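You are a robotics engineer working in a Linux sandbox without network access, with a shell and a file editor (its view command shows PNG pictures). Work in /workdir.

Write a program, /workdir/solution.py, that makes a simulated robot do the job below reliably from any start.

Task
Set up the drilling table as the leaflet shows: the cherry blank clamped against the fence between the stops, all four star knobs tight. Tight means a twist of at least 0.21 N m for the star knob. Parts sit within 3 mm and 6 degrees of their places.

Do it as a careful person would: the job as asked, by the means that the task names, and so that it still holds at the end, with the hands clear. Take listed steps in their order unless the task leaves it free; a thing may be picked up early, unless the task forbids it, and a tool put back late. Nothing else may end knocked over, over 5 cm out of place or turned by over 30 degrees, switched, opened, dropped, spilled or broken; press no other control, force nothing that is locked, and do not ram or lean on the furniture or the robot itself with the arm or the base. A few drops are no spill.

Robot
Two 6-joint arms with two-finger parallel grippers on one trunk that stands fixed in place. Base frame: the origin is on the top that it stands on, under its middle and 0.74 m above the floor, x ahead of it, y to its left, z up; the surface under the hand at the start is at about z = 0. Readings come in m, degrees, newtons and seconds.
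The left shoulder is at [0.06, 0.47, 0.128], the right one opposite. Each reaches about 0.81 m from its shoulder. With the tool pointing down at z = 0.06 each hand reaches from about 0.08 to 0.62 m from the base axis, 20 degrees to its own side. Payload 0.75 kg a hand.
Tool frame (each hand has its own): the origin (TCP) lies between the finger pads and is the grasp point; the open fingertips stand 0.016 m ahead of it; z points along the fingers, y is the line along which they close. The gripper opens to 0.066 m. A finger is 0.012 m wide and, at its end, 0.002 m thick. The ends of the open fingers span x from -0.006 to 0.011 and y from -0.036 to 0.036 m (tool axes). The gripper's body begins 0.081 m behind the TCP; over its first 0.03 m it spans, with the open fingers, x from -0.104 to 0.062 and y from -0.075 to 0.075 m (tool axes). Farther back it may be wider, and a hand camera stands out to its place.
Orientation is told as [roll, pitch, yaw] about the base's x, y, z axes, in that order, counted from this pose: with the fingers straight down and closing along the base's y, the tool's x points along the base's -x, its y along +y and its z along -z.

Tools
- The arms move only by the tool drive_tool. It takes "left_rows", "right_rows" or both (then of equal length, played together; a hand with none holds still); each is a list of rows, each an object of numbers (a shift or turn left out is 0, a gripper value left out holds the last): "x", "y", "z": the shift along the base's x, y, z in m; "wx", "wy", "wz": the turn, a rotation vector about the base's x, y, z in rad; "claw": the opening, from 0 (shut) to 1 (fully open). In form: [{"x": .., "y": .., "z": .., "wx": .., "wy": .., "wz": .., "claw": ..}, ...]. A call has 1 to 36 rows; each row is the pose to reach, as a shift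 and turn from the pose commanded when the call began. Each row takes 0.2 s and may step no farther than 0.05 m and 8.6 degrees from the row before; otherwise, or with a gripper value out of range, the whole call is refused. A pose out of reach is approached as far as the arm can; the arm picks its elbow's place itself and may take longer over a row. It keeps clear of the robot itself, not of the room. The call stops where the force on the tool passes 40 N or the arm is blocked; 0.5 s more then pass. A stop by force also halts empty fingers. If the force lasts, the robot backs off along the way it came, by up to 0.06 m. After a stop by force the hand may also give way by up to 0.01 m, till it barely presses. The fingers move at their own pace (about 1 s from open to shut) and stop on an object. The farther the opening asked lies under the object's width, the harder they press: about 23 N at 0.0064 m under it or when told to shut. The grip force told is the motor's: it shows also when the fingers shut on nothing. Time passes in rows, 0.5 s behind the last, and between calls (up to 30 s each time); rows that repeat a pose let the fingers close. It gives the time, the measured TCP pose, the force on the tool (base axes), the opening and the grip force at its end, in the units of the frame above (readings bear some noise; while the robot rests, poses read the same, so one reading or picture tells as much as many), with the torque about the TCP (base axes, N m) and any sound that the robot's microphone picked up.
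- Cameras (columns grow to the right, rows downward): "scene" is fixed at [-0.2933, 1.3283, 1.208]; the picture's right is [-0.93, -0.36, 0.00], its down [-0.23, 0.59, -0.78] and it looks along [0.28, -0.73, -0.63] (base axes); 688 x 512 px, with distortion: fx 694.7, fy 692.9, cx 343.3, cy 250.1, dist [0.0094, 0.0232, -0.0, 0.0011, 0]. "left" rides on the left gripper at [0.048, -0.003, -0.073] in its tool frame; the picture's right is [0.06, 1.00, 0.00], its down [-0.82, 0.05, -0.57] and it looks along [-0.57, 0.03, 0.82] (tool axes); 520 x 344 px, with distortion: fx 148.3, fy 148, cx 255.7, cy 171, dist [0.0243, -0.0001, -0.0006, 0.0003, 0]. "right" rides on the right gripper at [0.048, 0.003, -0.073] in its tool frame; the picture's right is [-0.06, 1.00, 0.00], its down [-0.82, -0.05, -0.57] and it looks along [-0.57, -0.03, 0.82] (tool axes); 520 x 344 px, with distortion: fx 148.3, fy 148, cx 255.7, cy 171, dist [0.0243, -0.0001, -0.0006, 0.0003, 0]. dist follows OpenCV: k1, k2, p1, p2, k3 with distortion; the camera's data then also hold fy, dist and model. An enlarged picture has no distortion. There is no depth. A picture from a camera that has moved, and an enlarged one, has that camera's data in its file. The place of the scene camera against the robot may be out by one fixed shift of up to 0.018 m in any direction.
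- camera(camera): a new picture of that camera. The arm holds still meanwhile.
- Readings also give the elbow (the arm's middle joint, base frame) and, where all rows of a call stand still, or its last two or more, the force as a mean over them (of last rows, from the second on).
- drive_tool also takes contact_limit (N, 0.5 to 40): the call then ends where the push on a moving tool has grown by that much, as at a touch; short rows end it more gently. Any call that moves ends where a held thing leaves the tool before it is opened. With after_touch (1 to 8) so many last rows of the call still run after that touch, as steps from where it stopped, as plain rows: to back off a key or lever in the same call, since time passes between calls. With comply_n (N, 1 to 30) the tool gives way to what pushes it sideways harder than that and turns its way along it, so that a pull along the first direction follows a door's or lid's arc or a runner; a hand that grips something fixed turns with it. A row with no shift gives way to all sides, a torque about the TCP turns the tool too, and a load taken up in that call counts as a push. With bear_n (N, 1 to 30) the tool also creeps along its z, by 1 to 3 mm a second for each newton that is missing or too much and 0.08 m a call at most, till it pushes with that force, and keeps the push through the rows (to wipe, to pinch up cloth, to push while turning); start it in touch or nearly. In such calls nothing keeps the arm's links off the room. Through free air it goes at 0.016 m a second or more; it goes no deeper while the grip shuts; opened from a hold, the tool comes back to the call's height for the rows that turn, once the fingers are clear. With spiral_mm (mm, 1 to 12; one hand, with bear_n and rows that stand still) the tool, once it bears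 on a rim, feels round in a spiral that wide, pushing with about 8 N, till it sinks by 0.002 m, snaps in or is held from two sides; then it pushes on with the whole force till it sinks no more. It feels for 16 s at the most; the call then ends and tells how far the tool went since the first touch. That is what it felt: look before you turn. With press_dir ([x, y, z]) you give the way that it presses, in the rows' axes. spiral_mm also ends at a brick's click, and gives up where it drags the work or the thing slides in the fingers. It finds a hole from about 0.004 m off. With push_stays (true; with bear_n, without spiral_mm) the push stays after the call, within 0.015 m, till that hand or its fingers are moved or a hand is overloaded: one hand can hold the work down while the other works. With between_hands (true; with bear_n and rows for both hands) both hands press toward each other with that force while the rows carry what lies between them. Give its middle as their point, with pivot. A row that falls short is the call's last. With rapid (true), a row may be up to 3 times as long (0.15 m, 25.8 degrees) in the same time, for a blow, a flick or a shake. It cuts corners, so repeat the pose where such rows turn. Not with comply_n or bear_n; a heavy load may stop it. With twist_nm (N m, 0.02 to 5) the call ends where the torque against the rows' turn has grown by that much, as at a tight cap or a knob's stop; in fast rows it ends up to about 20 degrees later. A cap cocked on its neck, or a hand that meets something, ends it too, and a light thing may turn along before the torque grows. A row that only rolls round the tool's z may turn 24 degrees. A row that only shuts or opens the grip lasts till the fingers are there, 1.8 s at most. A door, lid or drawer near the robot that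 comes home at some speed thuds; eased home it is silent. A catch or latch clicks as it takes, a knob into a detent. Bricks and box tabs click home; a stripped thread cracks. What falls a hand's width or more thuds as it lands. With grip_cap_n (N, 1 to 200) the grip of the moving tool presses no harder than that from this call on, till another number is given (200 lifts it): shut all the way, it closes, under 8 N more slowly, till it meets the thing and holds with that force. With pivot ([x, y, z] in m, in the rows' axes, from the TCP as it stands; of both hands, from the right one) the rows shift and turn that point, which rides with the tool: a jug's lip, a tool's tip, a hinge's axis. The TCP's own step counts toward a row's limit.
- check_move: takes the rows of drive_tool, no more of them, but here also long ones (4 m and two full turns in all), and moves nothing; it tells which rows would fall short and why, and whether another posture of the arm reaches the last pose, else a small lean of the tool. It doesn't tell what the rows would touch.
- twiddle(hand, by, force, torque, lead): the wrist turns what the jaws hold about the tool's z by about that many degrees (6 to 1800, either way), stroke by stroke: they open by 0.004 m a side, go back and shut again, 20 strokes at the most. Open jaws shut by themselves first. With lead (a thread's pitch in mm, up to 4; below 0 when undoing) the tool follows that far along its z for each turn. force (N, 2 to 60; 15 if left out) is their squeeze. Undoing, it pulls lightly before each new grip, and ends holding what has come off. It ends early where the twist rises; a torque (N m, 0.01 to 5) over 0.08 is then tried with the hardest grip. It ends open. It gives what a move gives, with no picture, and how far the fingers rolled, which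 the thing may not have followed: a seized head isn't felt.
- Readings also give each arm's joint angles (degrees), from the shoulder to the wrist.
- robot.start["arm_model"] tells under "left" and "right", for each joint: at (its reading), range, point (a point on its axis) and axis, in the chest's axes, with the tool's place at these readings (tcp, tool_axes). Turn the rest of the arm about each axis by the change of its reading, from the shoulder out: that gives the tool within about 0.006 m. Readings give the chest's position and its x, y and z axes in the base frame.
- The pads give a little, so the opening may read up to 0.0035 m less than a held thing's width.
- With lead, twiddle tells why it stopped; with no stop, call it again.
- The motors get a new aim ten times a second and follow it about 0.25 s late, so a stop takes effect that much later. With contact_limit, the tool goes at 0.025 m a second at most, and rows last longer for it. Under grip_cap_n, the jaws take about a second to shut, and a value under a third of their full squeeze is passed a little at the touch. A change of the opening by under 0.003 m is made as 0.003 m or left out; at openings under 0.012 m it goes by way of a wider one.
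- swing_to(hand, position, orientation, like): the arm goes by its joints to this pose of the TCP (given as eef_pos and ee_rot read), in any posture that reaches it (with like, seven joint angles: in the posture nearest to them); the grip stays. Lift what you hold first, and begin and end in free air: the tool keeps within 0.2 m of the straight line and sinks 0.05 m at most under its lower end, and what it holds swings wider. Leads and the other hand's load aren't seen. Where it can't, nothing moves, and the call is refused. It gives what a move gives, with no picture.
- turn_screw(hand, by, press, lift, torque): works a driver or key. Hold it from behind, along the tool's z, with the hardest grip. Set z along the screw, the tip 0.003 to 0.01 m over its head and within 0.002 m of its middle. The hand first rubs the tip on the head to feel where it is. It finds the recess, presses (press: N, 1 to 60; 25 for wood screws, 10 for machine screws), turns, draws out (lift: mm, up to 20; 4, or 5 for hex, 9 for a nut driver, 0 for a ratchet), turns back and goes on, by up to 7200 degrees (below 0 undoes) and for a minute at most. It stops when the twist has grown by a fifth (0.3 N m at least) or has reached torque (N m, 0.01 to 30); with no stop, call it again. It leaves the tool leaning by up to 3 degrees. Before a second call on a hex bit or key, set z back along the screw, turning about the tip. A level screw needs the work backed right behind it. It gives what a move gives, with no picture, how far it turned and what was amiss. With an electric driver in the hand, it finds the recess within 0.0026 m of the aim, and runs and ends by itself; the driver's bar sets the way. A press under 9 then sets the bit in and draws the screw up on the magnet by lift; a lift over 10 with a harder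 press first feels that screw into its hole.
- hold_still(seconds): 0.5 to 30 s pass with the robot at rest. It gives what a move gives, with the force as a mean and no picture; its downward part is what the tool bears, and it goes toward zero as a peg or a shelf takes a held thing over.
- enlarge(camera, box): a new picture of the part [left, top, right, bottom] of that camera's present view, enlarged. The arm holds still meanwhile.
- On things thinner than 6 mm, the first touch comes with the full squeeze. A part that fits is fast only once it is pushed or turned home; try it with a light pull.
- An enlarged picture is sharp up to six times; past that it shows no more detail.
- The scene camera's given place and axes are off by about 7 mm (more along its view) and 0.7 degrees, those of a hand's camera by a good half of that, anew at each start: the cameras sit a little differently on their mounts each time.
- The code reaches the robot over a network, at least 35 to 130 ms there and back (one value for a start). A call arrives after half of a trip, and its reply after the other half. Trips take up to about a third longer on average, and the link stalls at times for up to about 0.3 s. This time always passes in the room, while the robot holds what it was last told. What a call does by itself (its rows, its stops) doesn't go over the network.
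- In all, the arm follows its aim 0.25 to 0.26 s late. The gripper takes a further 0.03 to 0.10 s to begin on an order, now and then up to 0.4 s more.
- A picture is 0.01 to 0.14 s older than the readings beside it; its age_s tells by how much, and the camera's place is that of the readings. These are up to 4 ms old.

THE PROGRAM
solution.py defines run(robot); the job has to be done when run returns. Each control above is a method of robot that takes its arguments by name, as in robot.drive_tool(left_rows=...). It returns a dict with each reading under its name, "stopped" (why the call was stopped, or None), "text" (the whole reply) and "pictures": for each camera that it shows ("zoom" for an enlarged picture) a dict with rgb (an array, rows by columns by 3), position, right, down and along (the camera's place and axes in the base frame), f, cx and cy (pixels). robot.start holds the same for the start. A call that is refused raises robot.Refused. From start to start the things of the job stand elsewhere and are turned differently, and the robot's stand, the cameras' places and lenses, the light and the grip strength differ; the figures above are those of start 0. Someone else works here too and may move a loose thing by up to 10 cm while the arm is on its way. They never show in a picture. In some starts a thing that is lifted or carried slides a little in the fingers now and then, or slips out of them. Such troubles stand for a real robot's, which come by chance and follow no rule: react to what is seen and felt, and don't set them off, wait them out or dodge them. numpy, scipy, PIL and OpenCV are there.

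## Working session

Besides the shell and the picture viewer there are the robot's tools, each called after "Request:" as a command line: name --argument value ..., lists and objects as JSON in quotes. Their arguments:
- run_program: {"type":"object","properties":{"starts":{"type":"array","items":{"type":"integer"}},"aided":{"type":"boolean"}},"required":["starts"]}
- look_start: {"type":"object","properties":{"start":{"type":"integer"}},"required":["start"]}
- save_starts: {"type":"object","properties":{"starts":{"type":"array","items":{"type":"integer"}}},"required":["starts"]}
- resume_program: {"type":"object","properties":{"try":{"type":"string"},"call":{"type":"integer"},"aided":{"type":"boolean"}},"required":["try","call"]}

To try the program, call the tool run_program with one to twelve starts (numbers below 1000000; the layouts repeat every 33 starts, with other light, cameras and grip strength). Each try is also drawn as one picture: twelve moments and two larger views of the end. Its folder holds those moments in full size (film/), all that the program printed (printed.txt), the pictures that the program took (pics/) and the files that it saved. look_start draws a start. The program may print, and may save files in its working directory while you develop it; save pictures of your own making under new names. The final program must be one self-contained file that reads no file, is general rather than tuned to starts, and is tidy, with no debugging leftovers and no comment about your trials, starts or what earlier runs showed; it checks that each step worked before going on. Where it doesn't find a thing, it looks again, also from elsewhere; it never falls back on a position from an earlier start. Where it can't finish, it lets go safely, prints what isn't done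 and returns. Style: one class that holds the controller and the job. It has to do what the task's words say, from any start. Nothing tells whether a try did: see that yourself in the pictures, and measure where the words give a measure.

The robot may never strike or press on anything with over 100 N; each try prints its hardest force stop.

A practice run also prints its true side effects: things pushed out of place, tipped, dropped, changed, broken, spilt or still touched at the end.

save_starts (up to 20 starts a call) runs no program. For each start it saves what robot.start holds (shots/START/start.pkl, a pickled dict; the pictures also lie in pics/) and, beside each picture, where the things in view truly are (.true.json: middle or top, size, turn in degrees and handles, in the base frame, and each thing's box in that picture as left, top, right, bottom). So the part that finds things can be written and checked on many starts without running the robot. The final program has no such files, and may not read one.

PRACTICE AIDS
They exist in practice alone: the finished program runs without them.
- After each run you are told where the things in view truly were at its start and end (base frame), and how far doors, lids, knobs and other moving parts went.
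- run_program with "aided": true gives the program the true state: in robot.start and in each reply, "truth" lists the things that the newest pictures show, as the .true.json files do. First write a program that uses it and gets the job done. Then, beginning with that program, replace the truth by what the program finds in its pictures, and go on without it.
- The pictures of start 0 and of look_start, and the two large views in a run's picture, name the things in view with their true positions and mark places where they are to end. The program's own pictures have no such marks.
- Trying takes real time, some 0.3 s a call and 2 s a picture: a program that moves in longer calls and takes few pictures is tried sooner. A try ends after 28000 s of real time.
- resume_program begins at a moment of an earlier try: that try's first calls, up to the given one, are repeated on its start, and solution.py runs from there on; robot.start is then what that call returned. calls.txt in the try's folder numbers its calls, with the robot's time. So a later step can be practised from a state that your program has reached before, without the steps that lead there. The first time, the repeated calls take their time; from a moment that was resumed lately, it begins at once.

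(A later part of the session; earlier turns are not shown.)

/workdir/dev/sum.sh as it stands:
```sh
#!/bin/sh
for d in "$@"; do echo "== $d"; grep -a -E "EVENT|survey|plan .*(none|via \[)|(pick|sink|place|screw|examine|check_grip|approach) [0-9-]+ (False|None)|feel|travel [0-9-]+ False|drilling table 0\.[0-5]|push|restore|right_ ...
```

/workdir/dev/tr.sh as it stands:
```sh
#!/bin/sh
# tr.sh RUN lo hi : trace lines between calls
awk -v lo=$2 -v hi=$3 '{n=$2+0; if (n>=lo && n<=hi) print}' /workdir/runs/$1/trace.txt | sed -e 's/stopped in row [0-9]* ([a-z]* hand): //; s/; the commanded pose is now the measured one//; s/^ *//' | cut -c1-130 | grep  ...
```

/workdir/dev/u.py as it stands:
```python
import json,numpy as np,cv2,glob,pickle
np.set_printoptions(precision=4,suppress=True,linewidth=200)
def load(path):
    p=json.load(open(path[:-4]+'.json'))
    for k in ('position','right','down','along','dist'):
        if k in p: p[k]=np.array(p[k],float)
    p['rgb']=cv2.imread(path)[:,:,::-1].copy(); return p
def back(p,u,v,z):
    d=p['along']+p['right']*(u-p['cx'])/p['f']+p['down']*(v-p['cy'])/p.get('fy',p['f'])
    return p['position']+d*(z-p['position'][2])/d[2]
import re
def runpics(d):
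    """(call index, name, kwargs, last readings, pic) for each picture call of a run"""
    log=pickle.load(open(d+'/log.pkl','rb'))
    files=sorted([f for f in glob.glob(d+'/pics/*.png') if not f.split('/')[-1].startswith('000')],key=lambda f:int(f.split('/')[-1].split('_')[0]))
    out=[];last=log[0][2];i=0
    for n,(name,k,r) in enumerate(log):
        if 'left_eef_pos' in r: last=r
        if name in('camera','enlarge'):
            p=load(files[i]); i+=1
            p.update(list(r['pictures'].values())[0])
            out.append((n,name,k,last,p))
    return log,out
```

```bash
cd /workdir && cat dev/fake.py dev/replay.py; ls shots; ls runs/025_start0 | head -30
```

```text
import sys,glob,pickle,os,time,zlib
os.chdir('/tmp')
ns={'__name__':'x'}; exec(compile(''.join(open(f).read() for f in sorted(glob.glob('/workdir/src/*.py'))+['/workdir/dev/harness.py','/workdir/dev/trace.py']),'src','exec'),ns); globals().update({k:v for k,v in ns.items() if k!='__name__'})
NAMES={'maple fence':FENCE,'cherry rail blank':BLANK,'stop block':STOP,'hold-down arm':CLAMP,'backer insert':INSERT,'walnut riser':RISER,'star knob':KNOB}
class Fake:
    class Refused(Exception): pass
    def __init__(s,n):
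        s.start=pickle.load(open(f'/workdir/shots/{n}/start.pkl','rb')); s.cmd={h:read_pose(s.start,h) for h in('left','right')}; s.op={'left':.066,'right':.066}; s.t=0; s.turned=0; s.calls=0; s.q={}
    def reply(s,stopped=None):
        r={'stopped':stopped,'pictures':{}}
        for a in s.job.arms:
            h=a.name; q=backward(a,s.cmd[h],s.q.get(h,a.joints))
            if q is None: q=a.joints
            q=q-play(a,q)[0]; q=backward(a,s.cmd[h],q) if False else q; p=forward(a,q)[0]
            r[h+'_eef_pos']=p[:3,3]; r[h+'_ee_rot']=Rotation.from_matrix((p@DOWN)[:3,:3]).as_euler('xyz',degrees=True); j=np.zeros(7); j[MOVING]=q/DEG
            r[h+'_joint angles']=j; r[h+'_grip_width']=s.op[h]; r[h+'_force']=r[h+'_moment']=[0,0,0]; r[h+'_finger_force']=0
        return r
    def drive_tool(s,**k):
        h='left' if 'left_rows' in k else 'right'; rows=k[h+'_rows']; assert 1<=len(rows)<=36; prev=c0=s.cmd[h]; s.t+=.2*len(rows)+.5; s.calls+=1
        for row in rows:
            p=moved(c0,np.array([row[a] for a in('x','y','z','wx','wy','wz')])); g=gap(prev,p); assert norm(g[:3])<=.05 and norm(g[3:])<=8.6*DEG,(g,); prev=p
            a=s.job.arms[h=='right']; q=backward(a,p,s.q.get(h,a.joints)); s.q[h]=s.q.get(h,a.joints) if q is None else q
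            if 'twist_nm' in k:
                s.turned+=abs(g[5])/DEG
                if s.turned>2218: s.cmd[h]=p; s.turned=0 if k['twist_nm']>.2 else s.turned; return s.reply('torque')
        s.cmd[h]=p
        if 'claw' in row: s.op[h]=row['claw']*.066 or s.width; s.t+=.8*(len(rows)==1)
        return s.reply()
def make(n):
    import json
    f=Fake(n); spy=Spy(f); job=DrillingTableJob(spy); f.job=job; job.parts=[]
    ts={}
    for g in glob.glob(f'/workdir/shots/{n}/pics/*.true.json'):
        d=json.load(open(g))
        for t in (d if isinstance(d,list) else d['things']): ts[t['name'],tuple(t['centre'])]=t
    for t in ts.values():
        c=t['centre']; yaw=t['yaw']*DEG
        if t['name']=='drilling table': job.table=flat(c[0],c[1],yaw+np.pi/2)
        elif t['name'] in NAMES:
            m=NAMES[t['name']]; yaw+=np.pi/2*(m in(FENCE,BLANK))
            job.parts.append(Record(model=m,pose=flat(c[0],c[1],yaw)@shift(*-m.middle*(1,1,0)),fitted=False))
        elif 'leaflet' in t['name']: job.leaflet=[(LEAFLET,flat(c[0],c[1],yaw+np.pi/2)@shift(-.0965))]
    job.picture=lambda arm:None; job.views_of=lambda *a:[None]; job.sight_table=lambda *a:True; job.survey=lambda *a,**k:None
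    ns['match']=lambda *a,**k:Record(move=np.eye(4),share=.9,count=100,doubt=np.eye(6))
    ns['identify']=lambda v,m,p,*a:Record(pose=p,share=.9)
    p0=job.pick
    def pick(plan): f.width=plan.take.grip.width; return p0(plan)
    job.pick=pick; s0=job.screw
    def screw(knob,seat): f.width=.032; knob.pose=shift(*seat[:3,3]-knob.pose[:3,3])@knob.pose; return s0(knob,seat)
    job.screw=screw
    instrument(job,spy); spy.job=None; return f,job
if __name__=='__main__':
    for n in map(int,sys.argv[1:]):
        f,job=make(n); t=time.process_time(); n0=len(job.parts)
        try: job.assemble(); r='ok'
        except Unfinished as e: r=e
        print(n,n0,r,'calls',f.calls,'time %.0f cpu %.0f'%(f.t,time.process_time()-t))
import sys,glob,os; sys.path.insert(0,'/workdir/dev')
from u import *
from mont import mont
import time
class End(BaseException): pass
class Replay:
    class Refused(Exception): pass
    def __init__(s,d):
        s.d=d; s.log0=pickle.load(open(d+'/log.pkl','rb')); s.i=0; s.log=s.log0[:1]
        fs=sorted([f for f in glob.glob(d+'/pics/*.png')],key=lambda f:int(f.split('/')[-1].split('_')[0]))
        s.start=s.log0[0][2]; rest=[f for f in fs if not f.split('/')[-1].startswith('000')]
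        need=[n for n,(name,k,r) in enumerate(s.log0) if n and r.get('pictures')]
        s.files=dict(zip(need[::-1],rest[::-1])) if len(rest)>=len(need) else dict(zip(need,rest))
    def __getattr__(s,name):
        def g(**k):
            s.i+=1
            if s.i>=len(s.log0): raise End('log ended')
            n,kk,r=s.log0[s.i]; s.log.append(s.log0[s.i])
            if n!=name: raise End(f'diverged at {s.i}: {name} vs {n}')
            if 'refused' in r: raise s.Refused(r['refused'])
            if s.i in s.files:
                r=dict(r); c=list(r['pictures'])[0]; r['pictures']={c:dict(r['pictures'][c],rgb=cv2.imread(s.files[s.i])[:,:,::-1].copy())}
            return r
        return g
def load_run(d,current=False):
    ns={'__name__':'prog'}; f='/workdir/solution.py' if current else d+'/solution.py'
    exec(compile(open(f).read(),f,'exec'),ns); return ns
def drawer(ns):
    def draw(view,bodies=(),others=(),scale=1,gamma=0.7,im=None,text=None):
        if im is None: im=cv2.resize((255*np.clip(view.rgb[:,:,::-1]/255,0,1)**gamma).astype(np.uint8),None,fx=scale,fy=scale,interpolation=cv2.INTER_CUBIC)
        if bodies:
            e=ns['visible_edges'](view,bodies,others)
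            if len(e.points):
                pl,st=ns['edge_peaks'](view,e,3); v=(st*np.exp(-.5*(pl/.8)**2)).max(1)
                for p,x in zip(e.pixels,v): cv2.circle(im,tuple(int(round(a*16)) for a in (p+.5)*scale-.5),14,(0,255,0) if x>.3 else (0,0,255),-1,cv2.LINE_AA,4)
        if text: cv2.putText(im,text,(3,14),0,0.5,(0,255,255),1)
        return im
    return draw
def matches(d,lo=0,hi=10**9,names=None,current=False):
    """replays a run and draws the best match() of each model at each call between lo and hi"""
    ns=load_run(d,current); R=Replay(d); draw=drawer(ns); m0=ns['match']; best={}
    def match(views,bodies,frame,doubt,others=(),*a,**k):
        if R.i>hi: raise End('hi')
        f=m0(views,bodies,frame,doubt,others,*a,**k); nm=getattr(bodies[0][0],'name','fingers')
        if R.i>=lo and (names is None or any(n in nm for n in names)) and f.share>best.get((R.i,nm),(-1,))[0]:
            t=f'{R.i} {nm} {f.share:.2f} n{f.count}'
            best[R.i,nm]=(f.share,[draw(v,[(m,f.move@p) for m,p in bodies],others,text=t) for v in views])
        return f
    ns['match']=match
    try: ns['experiment'](R) if 'experiment' in ns else ns['run'](R)
    except End as e: print(e)
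    return [im for k in best for im in best[k][1]]
if __name__=='__main__':
    os.chdir('/tmp')
    ims=matches('/workdir/runs/'+sys.argv[1],int(sys.argv[2]),int(sys.argv[3]),sys.argv[4].split(',') if len(sys.argv)>4 else None)
    if ims: mont(ims[:12],'/workdir/v/m1.png',2 if len(ims)<5 else 3 if len(ims)<10 else 4,1.3 if len(ims)<3 else 1.0 if len(ims)<10 else 0.85)
0
1
10
11
12
13
14
15
16
17
18
19
2
20
21
22
23
24
25
26
27
28
29
3
30
31
32
4
5
6
7
8
9
calls.txt
film
film.png
log.pkl
pics
printed.txt
snaps.z
solution.py
trace.txt
```

View /workdir/start0/pics/000_scene.png

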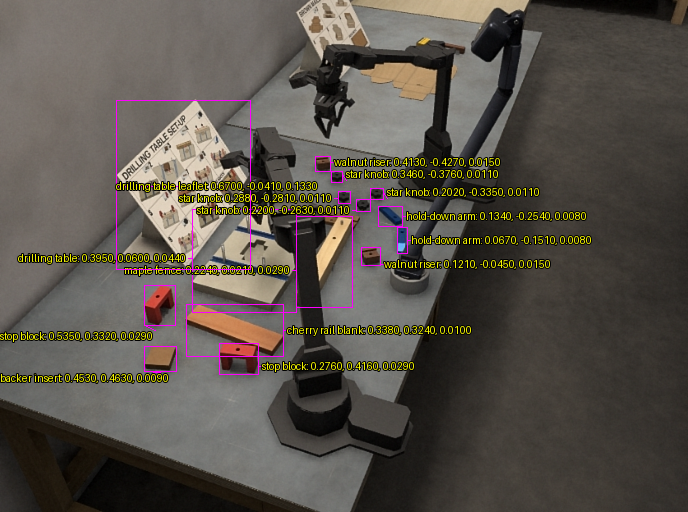

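```bash
cd /workdir && dev/sum.sh 025_start0 025_start5 025_start1 | cut -c1-150
```

```text
== 025_start0
survey 43-79 ['fence', 'blank', 'block', 'block', 'arm', 'arm', 'insert', 'riser', 'riser', 'knob', 'knob', 'knob', 'knob']
feel 171-171 None
feel 181-181 None
EVENT 376 right the torque grew by the amount asked None [] held None 469.2 1.3 96.4 -97.3
EVENT 384 right the torque grew by the amount asked None [] held None 468.7 2.1 98.3 -94.6
feel 414-414 None
EVENT 424 right the force on the tool passed its limit at 40 N (the readings are from after the stop) None [] held star knob 463.2 138.6 104.9 -6
feel 424-424 None
feel 436-436 None
feel 446-446 None
EVENT 538 left the torque grew by the amount asked None [] held None 460.7 145.1 95.7 48.
EVENT 544 left the torque grew by the amount asked None [] held None 465.9 144.8 96.0 -45
plan 552-551 stop block cost 14.8 left at [271.0, 424.0, 63.0] slant 0 via [233.0, 67.0, 0.0]
place 667-683 False
push 712-730 ..
examine 735-736 False walnut riser 0.01 17.1 -488.3 0.3 -0.6 -0.2 34.5
survey 737-773 ['arm', 'arm', 'riser', 'riser', 'knob', 'knob']
pick 733-773 False
feel 831-831 None
EVENT 904 left the held thing left the tool None [] held hold-down arm 89.7 -133.2 128.2 10
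travel 904-904 False l z107.1 err -294.3 -275.1 21.1 0.9 -1.8 100.4 F [-1, 1, -1]
approach 904-904 None
place 904-904 False
survey 907-943 ['arm', 'knob', 'knob']
travel 944-944 False l z52.9 err 324.2 546.3 187.7 10.9 8.1 99.1 F [2, 0, 0]
pick 944-944 False
travel 945-944 False l z52.9 err 324.2 546.3 187.7 10.9 8.1 99.1 F [2, 0, 0]
pick 945-944 False
travel 945-944 False l z52.9 err 324.2 546.3 187.7 10.9 8.1 99.1 F [2, 0, 0]
pick 945-944 False
travel 945-944 False l z52.9 err 324.2 546.3 187.7 10.9 8.1 99.1 F [2, 0, 0]
pick 945-944 False
travel 945-944 False l z52.9 err 324.2 546.3 187.7 10.9 8.1 99.1 F [2, 0, 0]
pick 945-944 False
travel 945-944 False l z52.9 err 324.2 546.3 187.7 10.9 8.1 99.1 F [2, 0, 0]
pick 945-944 False
travel 945-944 False l z52.9 err 324.2 546.3 187.7 10.9 8.1 99.1 F [2, 0, 0]
pick 945-944 False
== 025_start5
survey 43-79 ['fence', 'blank', 'block', 'block', 'arm', 'arm', 'insert', 'riser', 'riser', 'knob', 'knob', 'knob', 'knob']
EVENT 288 right the torque grew by the amount asked None [] held None 468.3 -17.0 97.9 -84
EVENT 296 right the torque grew by the amount asked None [] held None 467.6 -16.5 98.4 -72
EVENT 413 left the torque grew by the amount asked None [] held None 469.9 127.5 95.1 46.
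EVENT 419 left the torque grew by the amount asked None [] held None 473.2 126.5 100.1 49
plan 427-426 stop block cost 12.4 left at [384.0, 472.0, 62.0] slant 1 via [236.0, 60.0, 0.0]
push 550-568 ..
pick 605-615 False
plan 685-684 hold-down arm cost 8.8 right at [450.0, -179.0, 18.0] slant 1 via [234.0, -57.0, 0.0]
feel 765-765 None
feel 777-777 None
EVENT 866 right the torque grew by the amount asked None [] held None 355.5 -12.0 91.3 -17
EVENT 872 right the torque grew by the amount asked None [] held None 354.8 -11.6 86.2 -12
EVENT 979 left the torque grew by the amount asked None [] held None 356.9 129.0 88.5 -47
EVENT 985 left the torque grew by the amount asked None [] held None 357.4 128.3 89.4 51.
== 025_start1
survey 43-79 ['fence', 'blank', 'block', 'block', 'arm', 'arm', 'insert', 'riser', 'riser', 'knob', 'knob', 'knob', 'knob']
EVENT 288 right the torque grew by the amount asked None [] held None 454.0 -13.4 96.1 -64
EVENT 295 right the torque grew by the amount asked None [] held None 452.6 -14.9 95.9 -59
EVENT 417 left the torque grew by the amount asked None [] held None 454.0 129.9 100.1 49
EVENT 425 left the torque grew by the amount asked None [] held None 455.9 130.1 96.6 50.
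plan 433-432 stop block cost 13.4 left at [349.0, 536.0, 62.0] slant 1 via [221.0, -30.0, 0.0]
push 554-568 ..
feel 664-664 None
plan 680-679 hold-down arm cost 9.7 right at [571.0, -237.0, 18.0] slant 0 via [221.0, -3.0, 0.0]
EVENT 841 right the torque grew by the amount asked None [] held None 341.7 -10.6 87.3 -17
EVENT 850 right the torque grew by the amount asked None [] held None 341.2 -10.5 86.7 66.
EVENT 962 left the torque grew by the amount asked None [] held None 340.4 129.3 87.9 39.
EVENT 970 left the torque grew by the amount asked None [] held None 341.5 129.2 87.0 -63
```

```bash
cd /workdir && dev/sum.sh 025_start3 025_start7 025_start12 | cut -c1-150; grep -a "INSTALLED\|plan" runs/025_start1/trace.txt | cut -c1-140
```

```text
== 025_start3
survey 43-79 ['fence', 'blank', 'block', 'block', 'arm', 'arm', 'insert', 'riser', 'riser', 'knob', 'knob', 'knob', 'knob']
examine 111-112 False maple fence 0.04 -180.6 29.6 -1.4 0.2 -3.3 2.6
survey 113-149 ['fence', 'blank', 'block', 'block', 'arm', 'arm', 'riser', 'riser', 'knob', 'knob', 'knob', 'knob']
pick 110-149 False
EVENT 321 right the torque grew by the amount asked None [] held None 458.6 -20.1 95.6 -73
EVENT 326 right the torque grew by the amount asked None [] held None 458.7 -19.3 99.2 -67
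EVENT 438 left the torque grew by the amount asked None [] held None 461.9 124.2 97.6 30.
EVENT 446 left the torque grew by the amount asked None [] held None 463.3 123.8 97.4 72.
plan 454-453 stop block cost 10.7 left at [315.0, 458.0, 64.0] slant 0 via [227.0, 58.0, 0.0]
plan 513-512 none
survey 513-549 ['blank', 'block', 'arm', 'arm', 'riser', 'riser', 'knob', 'knob']
plan 550-549 none
survey 550-586 ['blank', 'block', 'arm', 'arm', 'riser', 'riser', 'knob', 'knob']
plan 587-586 none
survey 587-623 ['blank', 'block', 'arm', 'arm', 'riser', 'riser', 'knob', 'knob']
plan 624-623 none
survey 624-660 ['blank', 'block', 'arm', 'arm', 'riser', 'riser', 'knob', 'knob']
plan 661-660 none
survey 661-697 ['blank', 'block', 'arm', 'arm', 'riser', 'riser', 'knob', 'knob']
plan 698-697 none
survey 698-734 ['blank', 'block', 'arm', 'arm', 'riser', 'riser', 'knob', 'knob']
plan 735-734 none
survey 735-771 ['blank', 'block', 'arm', 'arm', 'riser', 'riser', 'knob', 'knob']
plan 772-771 none
survey 772-808 ['blank', 'block', 'arm', 'arm', 'riser', 'riser', 'knob', 'knob']
== 025_start7
survey 43-79 ['fence', 'blank', 'block', 'block', 'arm', 'arm', 'insert', 'riser', 'riser', 'knob', 'knob', 'knob', 'knob']
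feel 169-169 None
EVENT 256 right the torque grew by the amount asked None [] held None 407.3 -114.1 94.8 13
EVENT 263 right the torque grew by the amount asked None [] held None 408.2 -114.3 95.0 49
feel 291-291 None
EVENT 374 left the torque grew by the amount asked None [] held None 402.9 27.4 96.2 38.9
EVENT 381 left the torque grew by the amount asked None [] held None 408.0 27.8 94.7 -63.
feel 415-415 None
plan 426-425 none
survey 426-462 ['blank', 'block', 'arm', 'arm', 'riser', 'riser', 'knob', 'knob']
plan 463-462 none
survey 463-499 ['blank', 'block', 'arm', 'arm', 'riser', 'riser', 'knob', 'knob']
plan 500-499 none
survey 500-536 ['blank', 'block', 'arm', 'arm', 'riser', 'riser', 'knob', 'knob']
plan 537-536 none
survey 537-573 ['blank', 'block', 'arm', 'arm', 'riser', 'riser', 'knob', 'knob']
plan 574-573 none
survey 574-610 ['blank', 'block', 'arm', 'arm', 'riser', 'riser', 'knob', 'knob']
plan 611-610 none
survey 611-647 ['blank', 'block', 'arm', 'arm', 'riser', 'riser', 'knob', 'knob']
plan 648-647 none
survey 648-684 ['blank', 'block', 'arm', 'arm', 'riser', 'riser', 'knob', 'knob']
plan 685-684 none
survey 685-721 ['blank', 'block', 'arm', 'arm', 'riser', 'riser', 'knob', 'knob']
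== 025_start12
survey 43-79 ['fence', 'blank', 'block', 'block', 'arm', 'arm', 'insert', 'riser', 'riser', 'knob', 'knob', 'knob', 'knob']
EVENT 277 right the torque grew by the amount asked None [] held None 459.7 -10.3 94.4 -42
EVENT 284 right the torque grew by the amount asked None [] held None 458.9 -10.7 96.1 -40
travel 301-300 False r z118.3 err -91.0 -369.9 -60.8 4.2 -4.0 51.3 F [2, 0, -2]
approach 301-300 None
place 301-300 False
feel 337-337 None
EVENT 426 left the torque grew by the amount asked None [] held None 458.2 132.5 101.4 44
EVENT 432 left the torque grew by the amount asked None [] held None 461.4 132.0 99.5 54.
plan 440-439 stop block cost 14.1 left at [410.0, 447.0, 63.0] slant 1 via [228.0, -30.0, 0.0]
feel 493-493 None
feel 503-503 None
feel 513-513 None
place 475-532 False
plan 533-532 stop block cost 14.6 left at [475.0, 341.0, 63.0] slant 1 via [228.0, -30.0, 0.0]
examine 535-536 False stop block 0.21 84.7 276.6 -1.1 -0.3 -0.6 53.3
survey 537-573 ['blank', 'block', 'arm', 'arm', 'riser', 'riser', 'knob', 'knob']
pick 533-573 False
plan 574-573 stop block cost 14.5 left at [508.0, 387.0, 63.0] slant 1 via [228.0, -30.0, 0.0]
check_grip 632-633 False 72.0 -140.9 64.9 -0.4 0.4 0.2
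sink 627-633 False
place 614-633 False
feel 688-688 None
check_grip 690-689 False 72.0 -138.4 71.9 0.6 -0.4 0.4
sink 675-689 False
place 662-689 False
survey 692-728 ['blank', 'arm', 'arm', 'riser', 'riser', 'knob', 'knob']
plan 729-728 none
survey 729-765 ['blank', 'arm', 'arm', 'riser', 'riser', 'knob', 'knob']
plan 766-765 none
survey 766-802 ['blank', 'arm', 'arm', 'riser', 'riser', 'knob', 'knob']
 plan 80-79 backer insert cost 0.9 left at [466.0, 479.0, 19.0] slant 0 via None
install 80-113 INSTALLED backer insert 20.7 -0.2 12.0 -0.9 -3.8 -0.7
 plan 114-113 maple fence cost 4.3 left at [210.0, 12.0, 39.0] slant 12 via None
install 114-149 INSTALLED maple fence 70.8 -1.0 30.2 0.5 0.0 -179.9
 plan 150-149 star knob cost 5.1 right at [263.0, -410.0, 23.0] slant 18 via None
install 150-181 INSTALLED star knob 69.2 -70.4 83.6 -0.2 0.9 14.3
 plan 301-300 star knob cost 12.5 right at [316.0, -269.0, 22.0] slant 48 via None
install 301-332 INSTALLED star knob 68.8 69.2 82.4 0.1 -0.0 29.8
 plan 433-432 stop block cost 13.4 left at [349.0, 536.0, 62.0] slant 1 via [221.0, -30.0, 0.0]
 plan 461-460 stop block cost 8.0 right at [220.0, -30.0, 63.0] slant 6 via None
install 433-493 INSTALLED stop block 68.7 -137.4 30.3 -0.4 -0.1 -0.1
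 plan 494-493 stop block cost 3.2 left at [47.0, 264.0, 63.0] slant 2 via None
install 494-528 INSTALLED stop block 70.0 135.1 29.9 -0.2 0.1 -0.3
  plan 529-528 cherry blank cost 3.5 left at [388.0, 280.0, 19.0] slant 3 via None
 install 529-553 INSTALLED cherry blank -5.3 0.5 29.9 -0.0 -0.4 179.6
 plan 571-570 walnut riser cost 1.4 right at [158.0, -264.0, 27.0] slant 1 via None
install 571-607 INSTALLED walnut riser -44.2 -69.6 24.9 0.3 0.1 0.0
 plan 608-607 walnut riser cost 11.7 right at [469.0, -194.0, 27.0] slant 36 via None
install 608-639 INSTALLED walnut riser -45.0 69.7 25.0 0.2 -0.0 -0.1
 plan 640-639 hold-down arm cost 5.3 right at [372.0, -375.0, 18.0] slant 1 via None
install 640-679 INSTALLED hold-down arm -44.4 -69.6 47.8 0.0 -1.3 0.1
 plan 680-679 hold-down arm cost 9.7 right at [571.0, -237.0, 18.0] slant 0 via [221.0, -3.0, 0.0]
 plan 705-704 hold-down arm cost 1.5 left at [222.0, -39.0, 19.0] slant 1 via None
install 680-735 INSTALLED hold-down arm -45.1 70.3 47.8 -0.4 -0.3 0.1
 plan 736-735 star knob cost 1.1 right at [239.0, -254.0, 23.0] slant 0 via None
install 736-765 INSTALLED star knob -45.9 -70.7 74.5 0.7 -0.8 30.0
 plan 856-855 star knob cost 8.7 right at [237.0, -325.0, 23.0] slant 36 via None
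install 856-887 INSTALLED star knob -45.6 68.9 73.3 -0.2 0.7 89.1
```

```bash
cd /workdir && dev/tr.sh 025_start0 645 735 | cut -c1-125; echo; dev/tr.sh 025_start5 603 620
```

```text
follow 645-645 True l z102.8 err -0.5 1.2 1.9 0.0 -0.1 0.1 F [-4, 2, -2]
follow 646-646 True l z100.2 err 0.2 0.1 3.0 -0.1 -0.3 0.1 F [3, -2, 2]
follow 647-647 True l z98.7 err 0.3 0.2 2.0 -0.1 -0.2 0.0 F [2, -2, 0]
follow 648-648 True l z96.2 err -0.5 0.8 1.7 0.0 -0.1 0.1 F [-9, 5, -5]
follow 649-649 True l z93.7 err 0.1 0.6 3.9 -0.1 -0.2 0.1 F [5, -4, 3]
m 651 drilling table 0.95 213 0.4 0.0 -0.3 -0.1 -0.1 -0.0
m 651 stop block 0.84 291 -0.0 0.0 0.0 0.0 0.0 0.0
check_grip 650-651 True 69.9 135.8 30.7 -0.2 -0.1 0.1
claw 652-653 39.0 -> 39.6 0.0 N
follow 654-654 True l z126.7 err 0.5 1.3 1.3 0.1 -0.0 -0.1 F [5, -3, 0]
let_go 652-654 None
examine 655-656 True stop block 0.87 69.5 136.2 30.6 0.1 -0.0 0.1
plan 657-656 cherry blank cost 2.0 left at [336.0, 334.0, 24.0] slant 4 via None
travel 657-657 True l z59.8 err -0.2 -0.9 4.1 -0.2 -0.1 -0.1 F [0, 1, 0]
examine 658-659 True cherry blank 0.95 -53.0 262.3 1.0 0.3 -0.2 84.9
follow 660-660 True l z44.0 err 2.0 -0.5 2.2 -0.2 -0.3 0.1 F [5, -3, 2]
follow 661-661 True l z44.0 err 0.4 -0.2 0.9 0.1 -0.1 -0.0 F [0, -1, 0]
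follow 662-662 True l z22.0 err -0.7 0.0 -0.1 -0.1 0.1 0.1 F [-2, 1, -2]
claw 663-663 0.0 -> 54.5 22.5 N
follow 664-664 True l z57.0 err -0.7 0.1 -0.9 0.1 -0.0 -0.0 F [-1, 1, -4]
m 666 cherry blank 0.94 272 -1.5 -0.1 0.4 -0.0 -0.1 0.1
check_grip 665-666 True -52.2 262.0 34.7 0.4 0.2 -95.2
pick 657-666 True
travel 667-667 True l z60.4 err -0.5 0.8 -2.9 0.2 0.1 -0.2 F [-3, 3, -4]
m 669 drilling table 0.93 361 -0.1 -0.9 0.1 -0.1 -0.0 -0.3
m 669 cherry blank 0.89 282 -6.8 -0.0 4.1 0.1 -0.1 0.0
check_grip 668-669 True -4.7 -5.8 32.1 0.4 -0.2 179.6
follow 670-670 True l z59.5 err 0.3 -0.1 -0.9 0.0 -0.2 0.2 F [4, -6, -2]
m 672 drilling table 0.89 463 -0.2 0.2 0.0 -0.1 0.0 -0.1
m 672 cherry blank 0.88 283 -2.8 0.0 0.1 0.1 -0.0 -0.0
check_grip 671-672 True -4.8 -2.7 33.0 0.0 -0.1 -179.8
follow 673-673 True l z59.6 err 0.9 0.6 -0.8 0.1 -0.1 -0.0 F [4, -4, -3]
follow 674-674 True l z59.6 err -1.3 -0.4 2.4 -0.3 -0.0 0.1 F [-1, 2, -3]
follow 675-675 True l z59.6 err 1.0 0.3 -0.2 -0.0 -0.1 -0.0 F [5, -5, -1]
follow 676-676 True l z59.6 err -1.1 -0.7 -0.4 -0.0 0.1 -0.0 F [0, -1, -2]
approach 667-676 ..
follow 677-677 True l z54.7 err -0.2 -0.3 1.1 -0.0 -0.1 -0.1 F [0, 0, -2]
lower 677-677 True level 0.0 miss -0.2 -0.3 0.3 -0.0 -0.1 -0.1
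m 679 drilling table 0.90 496 0.3 -0.3 0.0 0.1 0.1 0.1
m 679 cherry blank 0.92 275 7.6 -0.0 0.4 -0.1 0.4 0.0
check_grip 678-679 True -4.9 7.1 29.9 0.4 0.5 -179.9
sink 677-679 True
claw 680-680 64.0 -> 64.5 0.1 N
follow 681-681 True l z86.8 err 0.5 0.2 -1.3 -0.0 -0.1 0.1 F [7, -7, 2]
let_go 680-681 None
examine 682-683 True cherry blank 0.94 -4.9 9.0 29.9 0.2 0.3 -179.9
place 667-683 False
plan 684-683 cherry blank cost 3.0 left at [393.0, 78.0, 51.0] slant 0 via None
travel 684-684 True l z86.9 err -0.5 0.3 2.1 0.1 0.1 -0.1 F [-8, 9, -4]
examine 685-686 True cherry blank 0.94 -4.9 9.5 30.1 0.1 0.2 -179.9
follow 687-687 True l z73.1 err -0.5 0.6 1.1 0.2 0.1 -0.0 F [-3, 2, -2]
follow 688-688 True l z51.1 err 0.3 0.1 1.1 -0.2 -0.2 -0.1 F [-2, 1, -1]
claw 689-689 0.0 -> 54.5 22.6 N
follow 690-690 True l z86.1 err -0.6 0.5 -1.1 0.2 0.2 0.3 F [-4, 6, -6]
m 692 drilling table 0.94 340 0.1 0.1 -0.1 -0.0 0.0 -0.0
m 692 cherry blank 0.95 266 -0.0 -0.0 1.1 0.4 0.1 -0.1
check_grip 691-692 True -5.8 10.0 62.8 -0.8 0.7 -179.6
pick 684-692 True
travel 693-693 True l z61.1 err -0.2 1.7 0.2 0.1 0.2 -0.1 F [-6, 6, -5]
m 695 drilling table 0.93 352 0.1 -0.3 -0.1 -0.0 -0.1 -0.0
m 695 cherry blank 0.92 266 -0.0 -0.0 0.0 0.1 -0.0 -0.0
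check_grip 694-695 True -5.0 1.8 39.1 0.4 -0.3 180.0
follow 696-696 True l z56.2 err 0.9 -0.5 0.3 -0.2 -0.1 -0.2 F [-1, 2, -5]
follow 697-697 True l z56.2 err 1.4 -0.9 0.5 -0.3 -0.3 0.1 F [4, -4, -3]
follow 698-698 True l z56.2 err -1.1 1.3 -0.6 0.3 0.3 -0.1 F [-8, 10, -5]
follow 699-699 True l z56.2 err 1.1 -0.6 -0.5 -0.0 -0.2 0.2 F [1, -2, -3]
m 701 drilling table 0.93 381 -0.0 0.1 0.2 0.0 0.1 -0.1
m 701 cherry blank 0.93 269 -0.4 0.0 -0.0 0.0 -0.0 -0.0
check_grip 700-701 True -3.9 -0.9 33.7 0.3 -0.1 -179.8
follow 702-702 True l z56.2 err 0.3 -1.4 -1.1 -0.2 0.0 0.1 F [10, -12, 1]
follow 703-703 True l z56.2 err -0.4 0.2 -0.7 0.1 0.2 -0.2 F [5, -6, -2]
approach 693-703 ..
follow 704-704 True l z51.0 err 0.3 -0.6 1.3 0.0 -0.1 -0.0 F [-2, 2, -3]
lower 704-704 True level 0.0 miss 0.3 -0.6 0.1 0.0 -0.1 -0.0
m 706 drilling table 0.93 387 -0.0 -0.2 -0.0 -0.0 -0.1 -0.0
m 706 cherry blank 0.93 267 0.2 -0.0 0.1 -0.1 0.0 0.0
check_grip 705-706 True -4.5 -0.2 30.1 0.2 0.2 -180.0
sink 704-706 True
claw 707-708 64.0 -> 64.5 0.0 N
follow 709-709 True l z87.1 err 0.8 -0.4 -0.1 0.1 -0.2 0.3 F [10, -11, 2]
let_go 707-709 None
examine 710-711 True cherry blank 0.91 -4.3 0.4 30.1 -0.0 -0.1 180.0
place 693-711 True
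install 657-711 INSTALLED cherry blank -4.3 0.4 30.1 -0.0 -0.1 180.0
travel 712-712 True l z83.0 err -0.3 0.5 1.1 -0.0 0.0 -0.0 F [2, -5, 1]
m 713 drilling table 0.91 335 -0.4 -0.2 0.2 -0.1 -0.0 -0.1
follow 714-714 True l z71.0 err 0.6 -0.2 1.0 -0.0 -0.1 0.2 F [4, -6, 1]
follow 715-715 True l z53.0 err 0.1 -0.1 1.3 -0.0 -0.0 -0.3 F [-3, 4, -2]
follow 716-716 True l z53.0 err -0.3 -0.1 0.0 -0.1 0.1 -0.3 F [-2, 4, -2]
follow 717-717 True l z53.0 err -1.8 1.1 -0.4 -0.0 -0.0 -0.2 F [-7, 8, -4]
follow 718-718 True l z53.0 err -1.8 0.5 1.4 0.1 0.3 -0.2 F [-6, 8, -2]
follow 719-719 True l z53.0 err -0.6 -1.0 0.9 -0.1 0.1 -0.2 F [-2, 1, -1]
follow 720-720 True l z53.0 err -1.8 -0.0 1.0 -0.1 0.1 -0.2 F [-5, 8, -2]
follow 721-721 True l z53.0 err -1.4 -1.4 1.2 -0.1 -0.1 -0.1 F [-4, 4, -3]
follow 722-722 True l z53.0 err -2.3 -1.3 0.8 -0.2 0.1 -0.2 F [-2, 1, -1]
follow 723-723 True l z53.0 err -2.0 -0.3 0.7 0.2 0.3 -0.2 F [2, -3, 0]
follow 724-724 True l z53.0 err -1.3 -1.3 0.4 -0.0 0.1 -0.2 F [-1, 1, -3]
follow 725-725 True l z53.0 err -1.8 0.2 0.8 0.2 0.2 -0.1 F [-4, 4, -3]
follow 726-726 True l z53.0 err -1.1 -1.2 0.5 0.0 -0.0 -0.2 F [3, -5, 0]
follow 727-727 True l z53.0 err -1.4 -0.0 1.3 0.1 0.0 -0.1 F [-8, 10, -3]
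follow 728-728 True l z53.0 err -1.1 -1.4 -0.1 -0.1 0.2 -0.0 F [-3, 3, -3]
follow 729-729 True l z53.0 err -3.8 -1.7 0.1 0.0 0.4 0.0 F [-2, -1, 2]
follow 730-730 True l z93.1 err -0.9 0.7 -1.8 0.1 0.2 0.2 F [0, -1, -1]
push 712-730 ..
examine 731-732 True cherry blank 0.80 22.2 -1.6 29.7 0.5 0.1 -179.9
fit_blank 657-732 None
plan 733-732 walnut riser cost 2.4 right at [431.0, -414.0, 27.0] slant 1 via None
park 733-733 None
travel 733-734 True r z68.3 err 0.6 0.3 -1.1 -0.0 0.3 0.2 F [3, 1, -1]
examine 735-736 False walnut riser 0.01 17.1 -488.3 0.3 -0.6 -0.2 34.5
pick 733-773 False
install 733-807 INSTALLED walnut riser -44.3 -70.2 25.4 0.2 0.1 179.9

examine 603-604 True walnut riser 0.82 -45.1 -70.1 24.9 0.1 0.1 -0.0
plan 605-604 walnut riser cost 8.8 left at [191.0, -175.0, 26.0] slant 23 via None
park 605-605 None
travel 605-607 True l z64.1 err -0.1 0.6 0.9 0.0 -0.0 0.1 F [-4, 16, -4]
examine 608-609 True walnut riser 0.59 -202.4 -244.0 1.3 12.2 -22.0 -131.1
follow 610-610 True l z51.4 err -0.1 -2.2 5.5 -0.3 -0.2 0.3 F [-6, 23, -4]
follow 611-611 True l z51.4 err -1.0 0.6 -8.1 0.2 0.2 -0.1 F [2, -6, -2]
follow 612-612 True l z51.4 err -0.4 -0.2 -0.9 -0.1 0.0 -0.0 F [4, -22, 2]
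follow 613-613 True l z26.2 err 0.0 0.2 2.9 -0.0 0.0 -0.0 F [-4, 19, -3]
follow 614-614 True l z26.2 err 1.1 -2.0 7.3 -0.7 -0.2 -0.0 F [3, -11, 2]
follow 615-615 True l z64.5 err 0.5 -0.0 -0.6 0.2 0.0 0.3 F [2, -8, 0]
pick 605-615 False
plan 616-615 walnut riser cost 8.8 left at [188.0, -178.0, 27.0] slant 25 via None
travel 616-617 True l z65.3 err 1.4 0.7 2.0 0.2 0.0 -0.1 F [0, -2, 0]
examine 618-619 True walnut riser 0.62 -203.0 -244.5 1.2 9.7 -22.0 -131.5
follow 620-620 True l z52.3 err 0.3 -1.9 1.5 -0.3 -0.0 0.1 F [4, -12, 1]
pick 616-626 True
install 605-651 INSTALLED walnut riser -45.4 69.8 25.2 -0.0 -0.3 -0.1
```

```bash
cd /workdir && dev/tr.sh 025_start0 392 460 | cut -c1-125; echo; dev/tr.sh 025_start12 290 312
```

```text
follow 393-393 True r z43.0 err 0.1 -0.1 -1.3 -0.3 -0.2 -0.1 F [-2, 1, 0]
follow 394-394 True r z22.3 err -0.5 -0.3 -1.6 -0.3 0.2 0.1 F [0, 0, -4]
claw 395-395 0.0 -> 32.0 22.8 N
follow 396-396 True r z57.3 err 0.2 -0.9 -0.1 -0.2 -0.1 0.0 F [-4, -1, -4]
m 398 star knob 0.69 152 -0.8 0.2 -0.5 0.7 -1.2 -0.7
check_grip 397-398 True -107.2 -343.4 36.9 0.6 -0.9 49.6
travel 399-399 True r z117.7 err -2.1 -0.2 -0.0 0.2 -0.2 0.2 F [-6, -7, -3]
m 401 drilling table 0.88 148 -0.1 -0.1 -0.2 0.1 0.1 0.0
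m 401 star knob 0.75 152 -0.0 -0.0 0.3 -0.1 -0.1 -0.0
check_grip 400-401 True 68.0 70.3 96.9 0.3 -0.3 30.3
follow 402-402 True r z112.9 err -0.7 0.7 1.2 0.4 -0.2 0.1 F [6, 7, 1]
follow 403-403 True r z112.9 err 1.2 -0.1 -3.5 0.1 -0.0 -0.1 F [14, 18, 2]
follow 404-404 True r z112.9 err 0.1 -1.3 -6.5 -0.3 0.3 -0.3 F [10, 13, 0]
follow 405-405 True r z112.9 err -0.2 0.2 3.4 -0.2 0.0 0.1 F [-12, -15, -5]
m 407 drilling table 0.88 152 -0.2 -0.1 0.4 0.1 0.1 0.1
m 407 star knob 0.76 152 -0.0 -0.0 0.0 0.0 0.0 0.0
check_grip 406-407 True 69.6 69.8 95.8 -0.2 0.0 30.2
follow 408-408 True r z112.9 err 0.0 0.6 6.5 0.2 -0.2 0.2 F [-13, -18, -4]
follow 409-409 True r z112.9 err 0.6 -0.3 -0.0 -0.0 0.2 -0.3 F [-11, -17, -5]
approach 399-409 ..
follow 410-410 True r z108.4 err 0.1 1.0 2.5 0.4 -0.4 0.1 F [1, 2, -1]
follow 411-411 True r z106.5 err 0.7 1.6 2.4 0.7 -0.2 -0.3 F [1, 1, 0]
follow 412-412 True r z104.4 err 0.2 0.7 4.5 0.4 -0.2 -0.2 F [-12, -15, -4]
follow 413-413 True r z104.5 err 0.4 1.2 4.2 0.7 -0.5 0.1 F [15, 20, 5]
lower 410-413 False level 0.0 miss 0.6 1.5 6.1 0.7 -0.5 0.1
follow 414-414 True r z106.7 err -0.1 1.5 2.1 0.2 -0.2 0.1 F [-7, -9, -3]
feel 414-414 None
follow 415-415 True r z104.3 err 0.6 1.1 4.5 0.6 -0.3 -0.2 F [0, -1, -2]
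follow 416-416 True r z104.4 err 0.2 1.4 4.4 0.6 -0.3 -0.1 F [0, -1, 0]
lower 415-416 False level 0.0 miss 0.4 1.6 6.3 0.6 -0.3 -0.1
m 418 drilling table 0.88 136 0.1 -0.1 -0.6 0.0 -0.1 -0.1
m 418 star knob 0.75 152 0.1 0.1 -0.0 0.1 0.1 0.1
check_grip 417-418 True 70.4 72.1 87.9 0.4 -0.3 29.8
follow 419-419 True r z112.7 err 0.3 0.6 1.4 0.1 -0.2 0.0 F [-4, -5, -2]
follow 420-420 True r z112.8 err -0.7 0.9 -0.6 0.2 -0.0 -0.0 F [2, 4, 0]
follow 421-421 True r z107.7 err 0.2 0.0 1.5 -0.0 -0.1 -0.1 F [-12, -17, -4]
follow 422-422 True r z104.7 err 0.4 0.6 3.8 0.2 -0.3 -0.1 F [-10, -14, -4]
follow 423-423 True r z104.0 err 0.5 0.7 4.4 0.3 -0.1 -0.0 F [-3, -4, -1]
lower 421-423 False level 0.0 miss 0.5 0.8 5.9 0.3 -0.1 -0.0
EVENT 424 right the force on the tool passed its limit at 40 N (the readings are from after the stop) None [] held star knob 
follow 424-424 False r z106.5 err -0.1 -1.1 -1.6 0.4 -0.1 -0.0 F [-13, -17, -3]
feel 424-424 None
follow 425-425 True r z100.4 err 1.3 1.2 14.5 1.0 -0.5 -0.1 F [-7, -10, -3]
follow 426-426 True r z110.6 err 0.3 1.2 11.2 0.7 -0.5 0.0 F [2, 4, 0]
lower 425-426 False level 0.0 miss 0.5 1.5 19.2 0.7 -0.5 0.0
m 428 drilling table 0.88 122 0.6 0.2 0.7 0.1 0.3 0.2
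m 428 star knob 0.75 152 0.3 -0.0 -0.4 0.1 0.0 0.2
check_grip 427-428 True 69.8 71.0 102.1 0.7 -0.8 30.0
follow 429-429 True r z125.6 err 1.2 1.9 9.2 0.9 -0.5 0.1 F [16, 20, 2]
follow 430-430 True r z114.9 err -0.2 0.4 9.9 0.6 -0.4 0.1 F [-10, -13, -6]
follow 431-431 True r z114.9 err 0.8 1.2 6.1 0.6 -0.2 -0.1 F [-13, -16, -5]
follow 432-432 True r z114.9 err 0.3 0.0 -1.8 0.3 -0.2 -0.0 F [14, 19, 2]
follow 433-433 True r z108.7 err -0.2 -0.4 0.2 -0.1 0.0 0.1 F [-11, -15, -5]
follow 434-434 True r z104.4 err 0.3 0.6 5.1 0.4 -0.1 0.1 F [0, 0, 0]
follow 435-435 True r z104.9 err 0.6 0.9 5.9 0.3 -0.1 0.1 F [-13, -18, -5]
lower 433-435 False level 0.0 miss 0.7 1.0 8.2 0.3 -0.1 0.1
follow 436-436 True r z108.8 err 2.8 0.2 2.4 0.5 -0.4 -0.3 F [16, 21, 4]
feel 436-436 None
follow 437-437 True r z106.7 err 2.0 -0.0 4.6 0.6 -0.3 -0.1 F [-2, -4, -1]
follow 438-438 True r z106.9 err 1.7 -0.0 4.5 0.4 -0.3 -0.2 F [-7, -9, -3]
lower 437-438 False level 0.0 miss 1.8 0.1 8.8 0.4 -0.3 -0.2
m 440 drilling table 0.88 139 -0.9 -0.4 -0.9 0.0 -0.3 -0.2
m 440 star knob 0.77 153 1.2 0.0 1.2 -0.1 -0.9 0.4
check_grip 439-440 True 71.9 69.9 87.8 1.2 -0.5 29.5
follow 441-441 True r z114.6 err 0.2 0.7 1.6 0.3 -0.3 0.1 F [10, 14, 2]
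follow 442-442 True r z114.7 err -0.1 -0.5 0.2 -0.1 -0.0 -0.0 F [12, 17, 2]
follow 443-443 True r z110.4 err 1.3 0.1 2.4 0.2 -0.2 -0.1 F [-12, -16, -4]
follow 444-444 True r z108.3 err -0.4 1.1 5.0 0.3 -0.1 0.1 F [-12, -18, -5]
follow 445-445 True r z108.8 err 0.6 0.9 5.0 0.3 -0.3 -0.0 F [-4, -5, -2]
lower 443-445 False level 0.0 miss 0.7 1.0 9.4 0.3 -0.3 -0.0
follow 446-446 True r z111.9 err 0.7 -0.1 -1.3 0.4 -0.0 0.1 F [15, 18, 2]
feel 446-446 None
follow 447-447 True r z106.1 err 0.8 0.9 5.9 0.4 -0.1 0.1 F [-4, -6, -1]
follow 448-448 True r z107.5 err 1.0 0.5 2.5 0.4 -0.1 0.0 F [4, 5, 0]
follow 449-449 True r z105.5 err 0.5 0.6 4.6 0.5 -0.0 0.1 F [2, 3, -1]
follow 450-450 True r z105.6 err 1.2 1.0 4.4 0.6 -0.4 -0.0 F [4, 5, 1]
lower 447-450 False level 0.0 miss 1.4 1.2 5.7 0.6 -0.4 -0.0
m 452 drilling table 0.89 134 -0.1 0.0 -0.0 0.0 -0.0 -0.1
m 452 star knob 0.76 153 0.0 -0.0 0.0 -0.1 0.0 0.0
check_grip 451-452 True 71.6 72.2 87.6 0.6 -0.4 30.0
follow 453-453 True r z114.2 err -0.1 0.4 1.9 0.1 0.0 0.1 F [-3, -2, -2]
follow 454-454 True r z114.3 err 0.8 0.4 2.4 0.3 -0.1 0.1 F [-3, -5, -4]
follow 455-455 True r z112.3 err -0.6 0.6 4.5 0.3 -0.3 -0.0 F [1, -1, 0]
follow 456-456 True r z112.3 err -0.4 -0.1 2.5 -0.1 -0.1 0.1 F [-7, -10, -3]
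follow 457-457 True r z110.3 err -0.3 0.4 -3.0 -0.1 0.2 0.1 F [15, 20, 3]
follow 458-458 True r z102.8 err 0.2 -0.0 1.4 0.3 -0.1 0.0 F [-2, -2, -2]
lower 455-458 True level 0.0 miss 0.2 0.1 -0.3 0.3 -0.1 0.0
m 460 drilling table 0.95 127 0.1 0.3 0.2 0.0 0.0 0.0
m 460 star knob 0.77 153 0.1 -0.0 -0.1 -0.0 -0.5 0.0
check_grip 459-460 True 69.6 69.2 81.9 0.7 -0.5 30.0
sink 410-460 True
place 399-465 True

plan 290-289 star knob cost 12.3 right at [370.0, -239.0, 21.0] slant 48 via None
travel 290-291 True r z55.3 err 0.3 -3.1 -1.1 -0.2 0.1 0.0 F [-3, -2, -2]
examine 292-293 True star knob 0.69 -25.9 -296.5 0.7 -0.8 -0.3 112.7
follow 294-294 True r z42.6 err 0.3 -0.3 -0.9 -0.2 0.1 0.0 F [2, -2, -2]
follow 295-295 True r z22.0 err -0.5 0.9 0.8 -0.3 -0.3 0.4 F [-2, 0, 0]
claw 296-297 0.0 -> 32.0 22.7 N
follow 298-298 True r z57.0 err 0.9 0.5 0.5 0.2 -0.2 -0.1 F [2, 0, -2]
m 300 star knob 0.52 168 0.5 0.0 -1.5 1.1 -5.3 0.8
check_grip 299-300 True -25.4 -296.2 36.8 4.1 -4.0 51.3
pick 290-300 True
travel 301-300 False r z118.3 err -91.0 -369.9 -60.8 4.2 -4.0 51.3 F [2, 0, -2]
approach 301-300 None
place 301-300 False
travel 301-301 True r z29.4 err -0.9 0.4 1.0 -0.0 -0.1 0.3 F [-2, 2, -2]
m 303 star knob 0.65 161 0.3 0.2 2.2 -1.1 3.9 -0.4
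check_grip 302-303 True -25.4 -294.4 7.8 -3.1 2.3 51.6
follow 304-304 True r z25.8 err 0.5 -0.1 -0.0 -0.1 0.0 -0.1 F [1, 0, -2]
m 306 star knob 0.57 160 0.1 -0.0 0.1 -0.3 0.5 -0.0
check_grip 305-306 True -23.9 -295.6 3.2 -0.3 0.3 50.4
follow 307-307 True r z25.9 err -0.2 0.4 -0.4 0.1 -0.1 -0.1 F [2, 0, -3]
approach 301-307 ..
follow 308-308 True r z21.0 err 0.7 0.8 1.3 0.3 0.0 -0.4 F [-2, -1, 0]
lower 308-308 True level 0.0 miss 0.7 1.0 0.4 0.3 0.0 -0.4
m 310 star knob 0.58 163 0.0 0.3 -0.3 -1.1 -0.4 -0.5
check_grip 309-310 True -24.0 -294.5 0.0 0.9 -0.3 51.0
sink 308-310 True
claw 311-312 48.0 -> 48.0 0.1 N
let_go 311-313 None
place 301-315 True
install 290-345 INSTALLED star knob 69.0 68.7 82.8 -0.2 0.0 89.5
```

```bash
cd /workdir && grep -a -l "left the tool" runs/*/calls.txt runs/*/trace.txt runs/*/printed.txt 2>/dev/null; grep -a "left the tool" runs/*/trace.txt runs/*/calls.txt | cut -c1-220; ls runs | wc -l; cat runs/025_start0/printed.txt; sed -n '900,908p' runs/025_start0/calls.txt | cut -c1-250; dev/tr.sh 025_start0 892 906
```

```text
runs/014_start0/trace.txt
runs/020_start1/trace.txt
runs/023_start1/trace.txt
runs/025_start0/trace.txt
runs/014_start0/trace.txt: travel 87-87 False l z60.3 err 28.4 404.2 14.3 -0.1 -0.5 16.9 F [2, 0, 1] stopped in row 2 (left hand): the held thing left the tool; the commanded pose is now the measured one
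runs/014_start0/trace.txt: straight 179-179 False r z53.9 err 0.9 -0.1 1.2 -0.3 -0.1 -0.2 F [1, 1, 1] stopped in row 3 (right hand): the held thing left the tool; the commanded pose is now the measured one
runs/020_start1/trace.txt:    EVENT 124 left stopped in row 5 (left hand): the held thing left the tool; the commanded pose is now the measured one None [] held maple fence 210.8 13.3 141.5 124
runs/020_start1/trace.txt:   EVENT 393 right stopped in row 13 (right hand): the held thing left the tool; the commanded pose is now the measured one None [] held None 472.2 -22.3 107.3 -2
runs/020_start1/trace.txt:   EVENT 400 right stopped in row 20 (right hand): the held thing left the tool; the commanded pose is now the measured one None [] held None 453.9 -8.2 105.3 -66
runs/020_start1/trace.txt:   EVENT 450 right stopped in row 15 (right hand): the held thing left the tool; the commanded pose is now the measured one None [] held None 478.3 -31.9 105.7 -8
runs/020_start1/trace.txt:   EVENT 457 right stopped in row 16 (right hand): the held thing left the tool; the commanded pose is now the measured one None [] held None 461.4 -13.9 105.3 -5
runs/020_start1/trace.txt:   EVENT 490 right stopped in row 10 (right hand): the held thing left the tool; the commanded pose is now the measured one None [] held None 454.9 -20.7 93.4 -72
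runs/023_start1/trace.txt:EVENT 8 right stopped in row 22 (right hand): the held thing left the tool; the commanded pose is now the measured one None [] held None 458.9 -13.5 117.6 -1
runs/025_start0/trace.txt:    EVENT 904 left stopped in row 7 (left hand): the held thing left the tool; the commanded pose is now the measured one None [] held hold-down arm 89.7 -133.2 128.2 10
48
Unfinished the hold-down arm is not in its place
cpu 88 calls 945
900 1950.7 s drive_tool
901 1953.0 s drive_tool
902 1953.1 s camera
903 1953.2 s enlarge
904 1955.7 s drive_tool
905 1956.6 s drive_tool
906 1958.2 s drive_tool
907 1965.9 s drive_tool
908 1966.0 s camera
examine 894-895 True hold-down arm 0.81 -322.8 -236.0 -1.5 -0.7 1.0 104.3
follow 896-896 True l z37.9 err 0.6 -1.5 -1.8 -0.2 -0.0 0.2 F [0, -19, 1]
follow 897-897 True l z37.9 err 0.6 -0.2 -2.1 -0.1 0.0 0.2 F [0, -20, 0]
follow 898-898 True l z18.2 err 0.5 -0.4 2.5 -0.0 -0.1 -0.0 F [1, 9, -2]
follow 899-899 True l z18.2 err 0.1 -0.5 0.9 -0.1 0.1 -0.0 F [0, 5, -2]
claw 900-900 0.0 -> 21.5 22.6 N
follow 901-901 True l z53.2 err -0.3 1.2 -1.9 0.3 -0.0 -0.1 F [-1, 10, -5]
m 903 hold-down arm 0.68 309 0.2 0.2 -0.7 0.7 0.6 0.3
check_grip 902-903 True -323.2 -234.3 31.7 0.4 0.9 103.7
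EVENT 904 left the held thing left the tool None [] held hold-down arm 89.7 -133.2 128.2 10
travel 904-904 False l z107.1 err -294.3 -275.1 21.1 0.9 -1.8 100.4 F [-1, 1, -1]
approach 904-904 None
place 904-904 False
claw 905-906 66.0 -> 65.5 0.0 N
```

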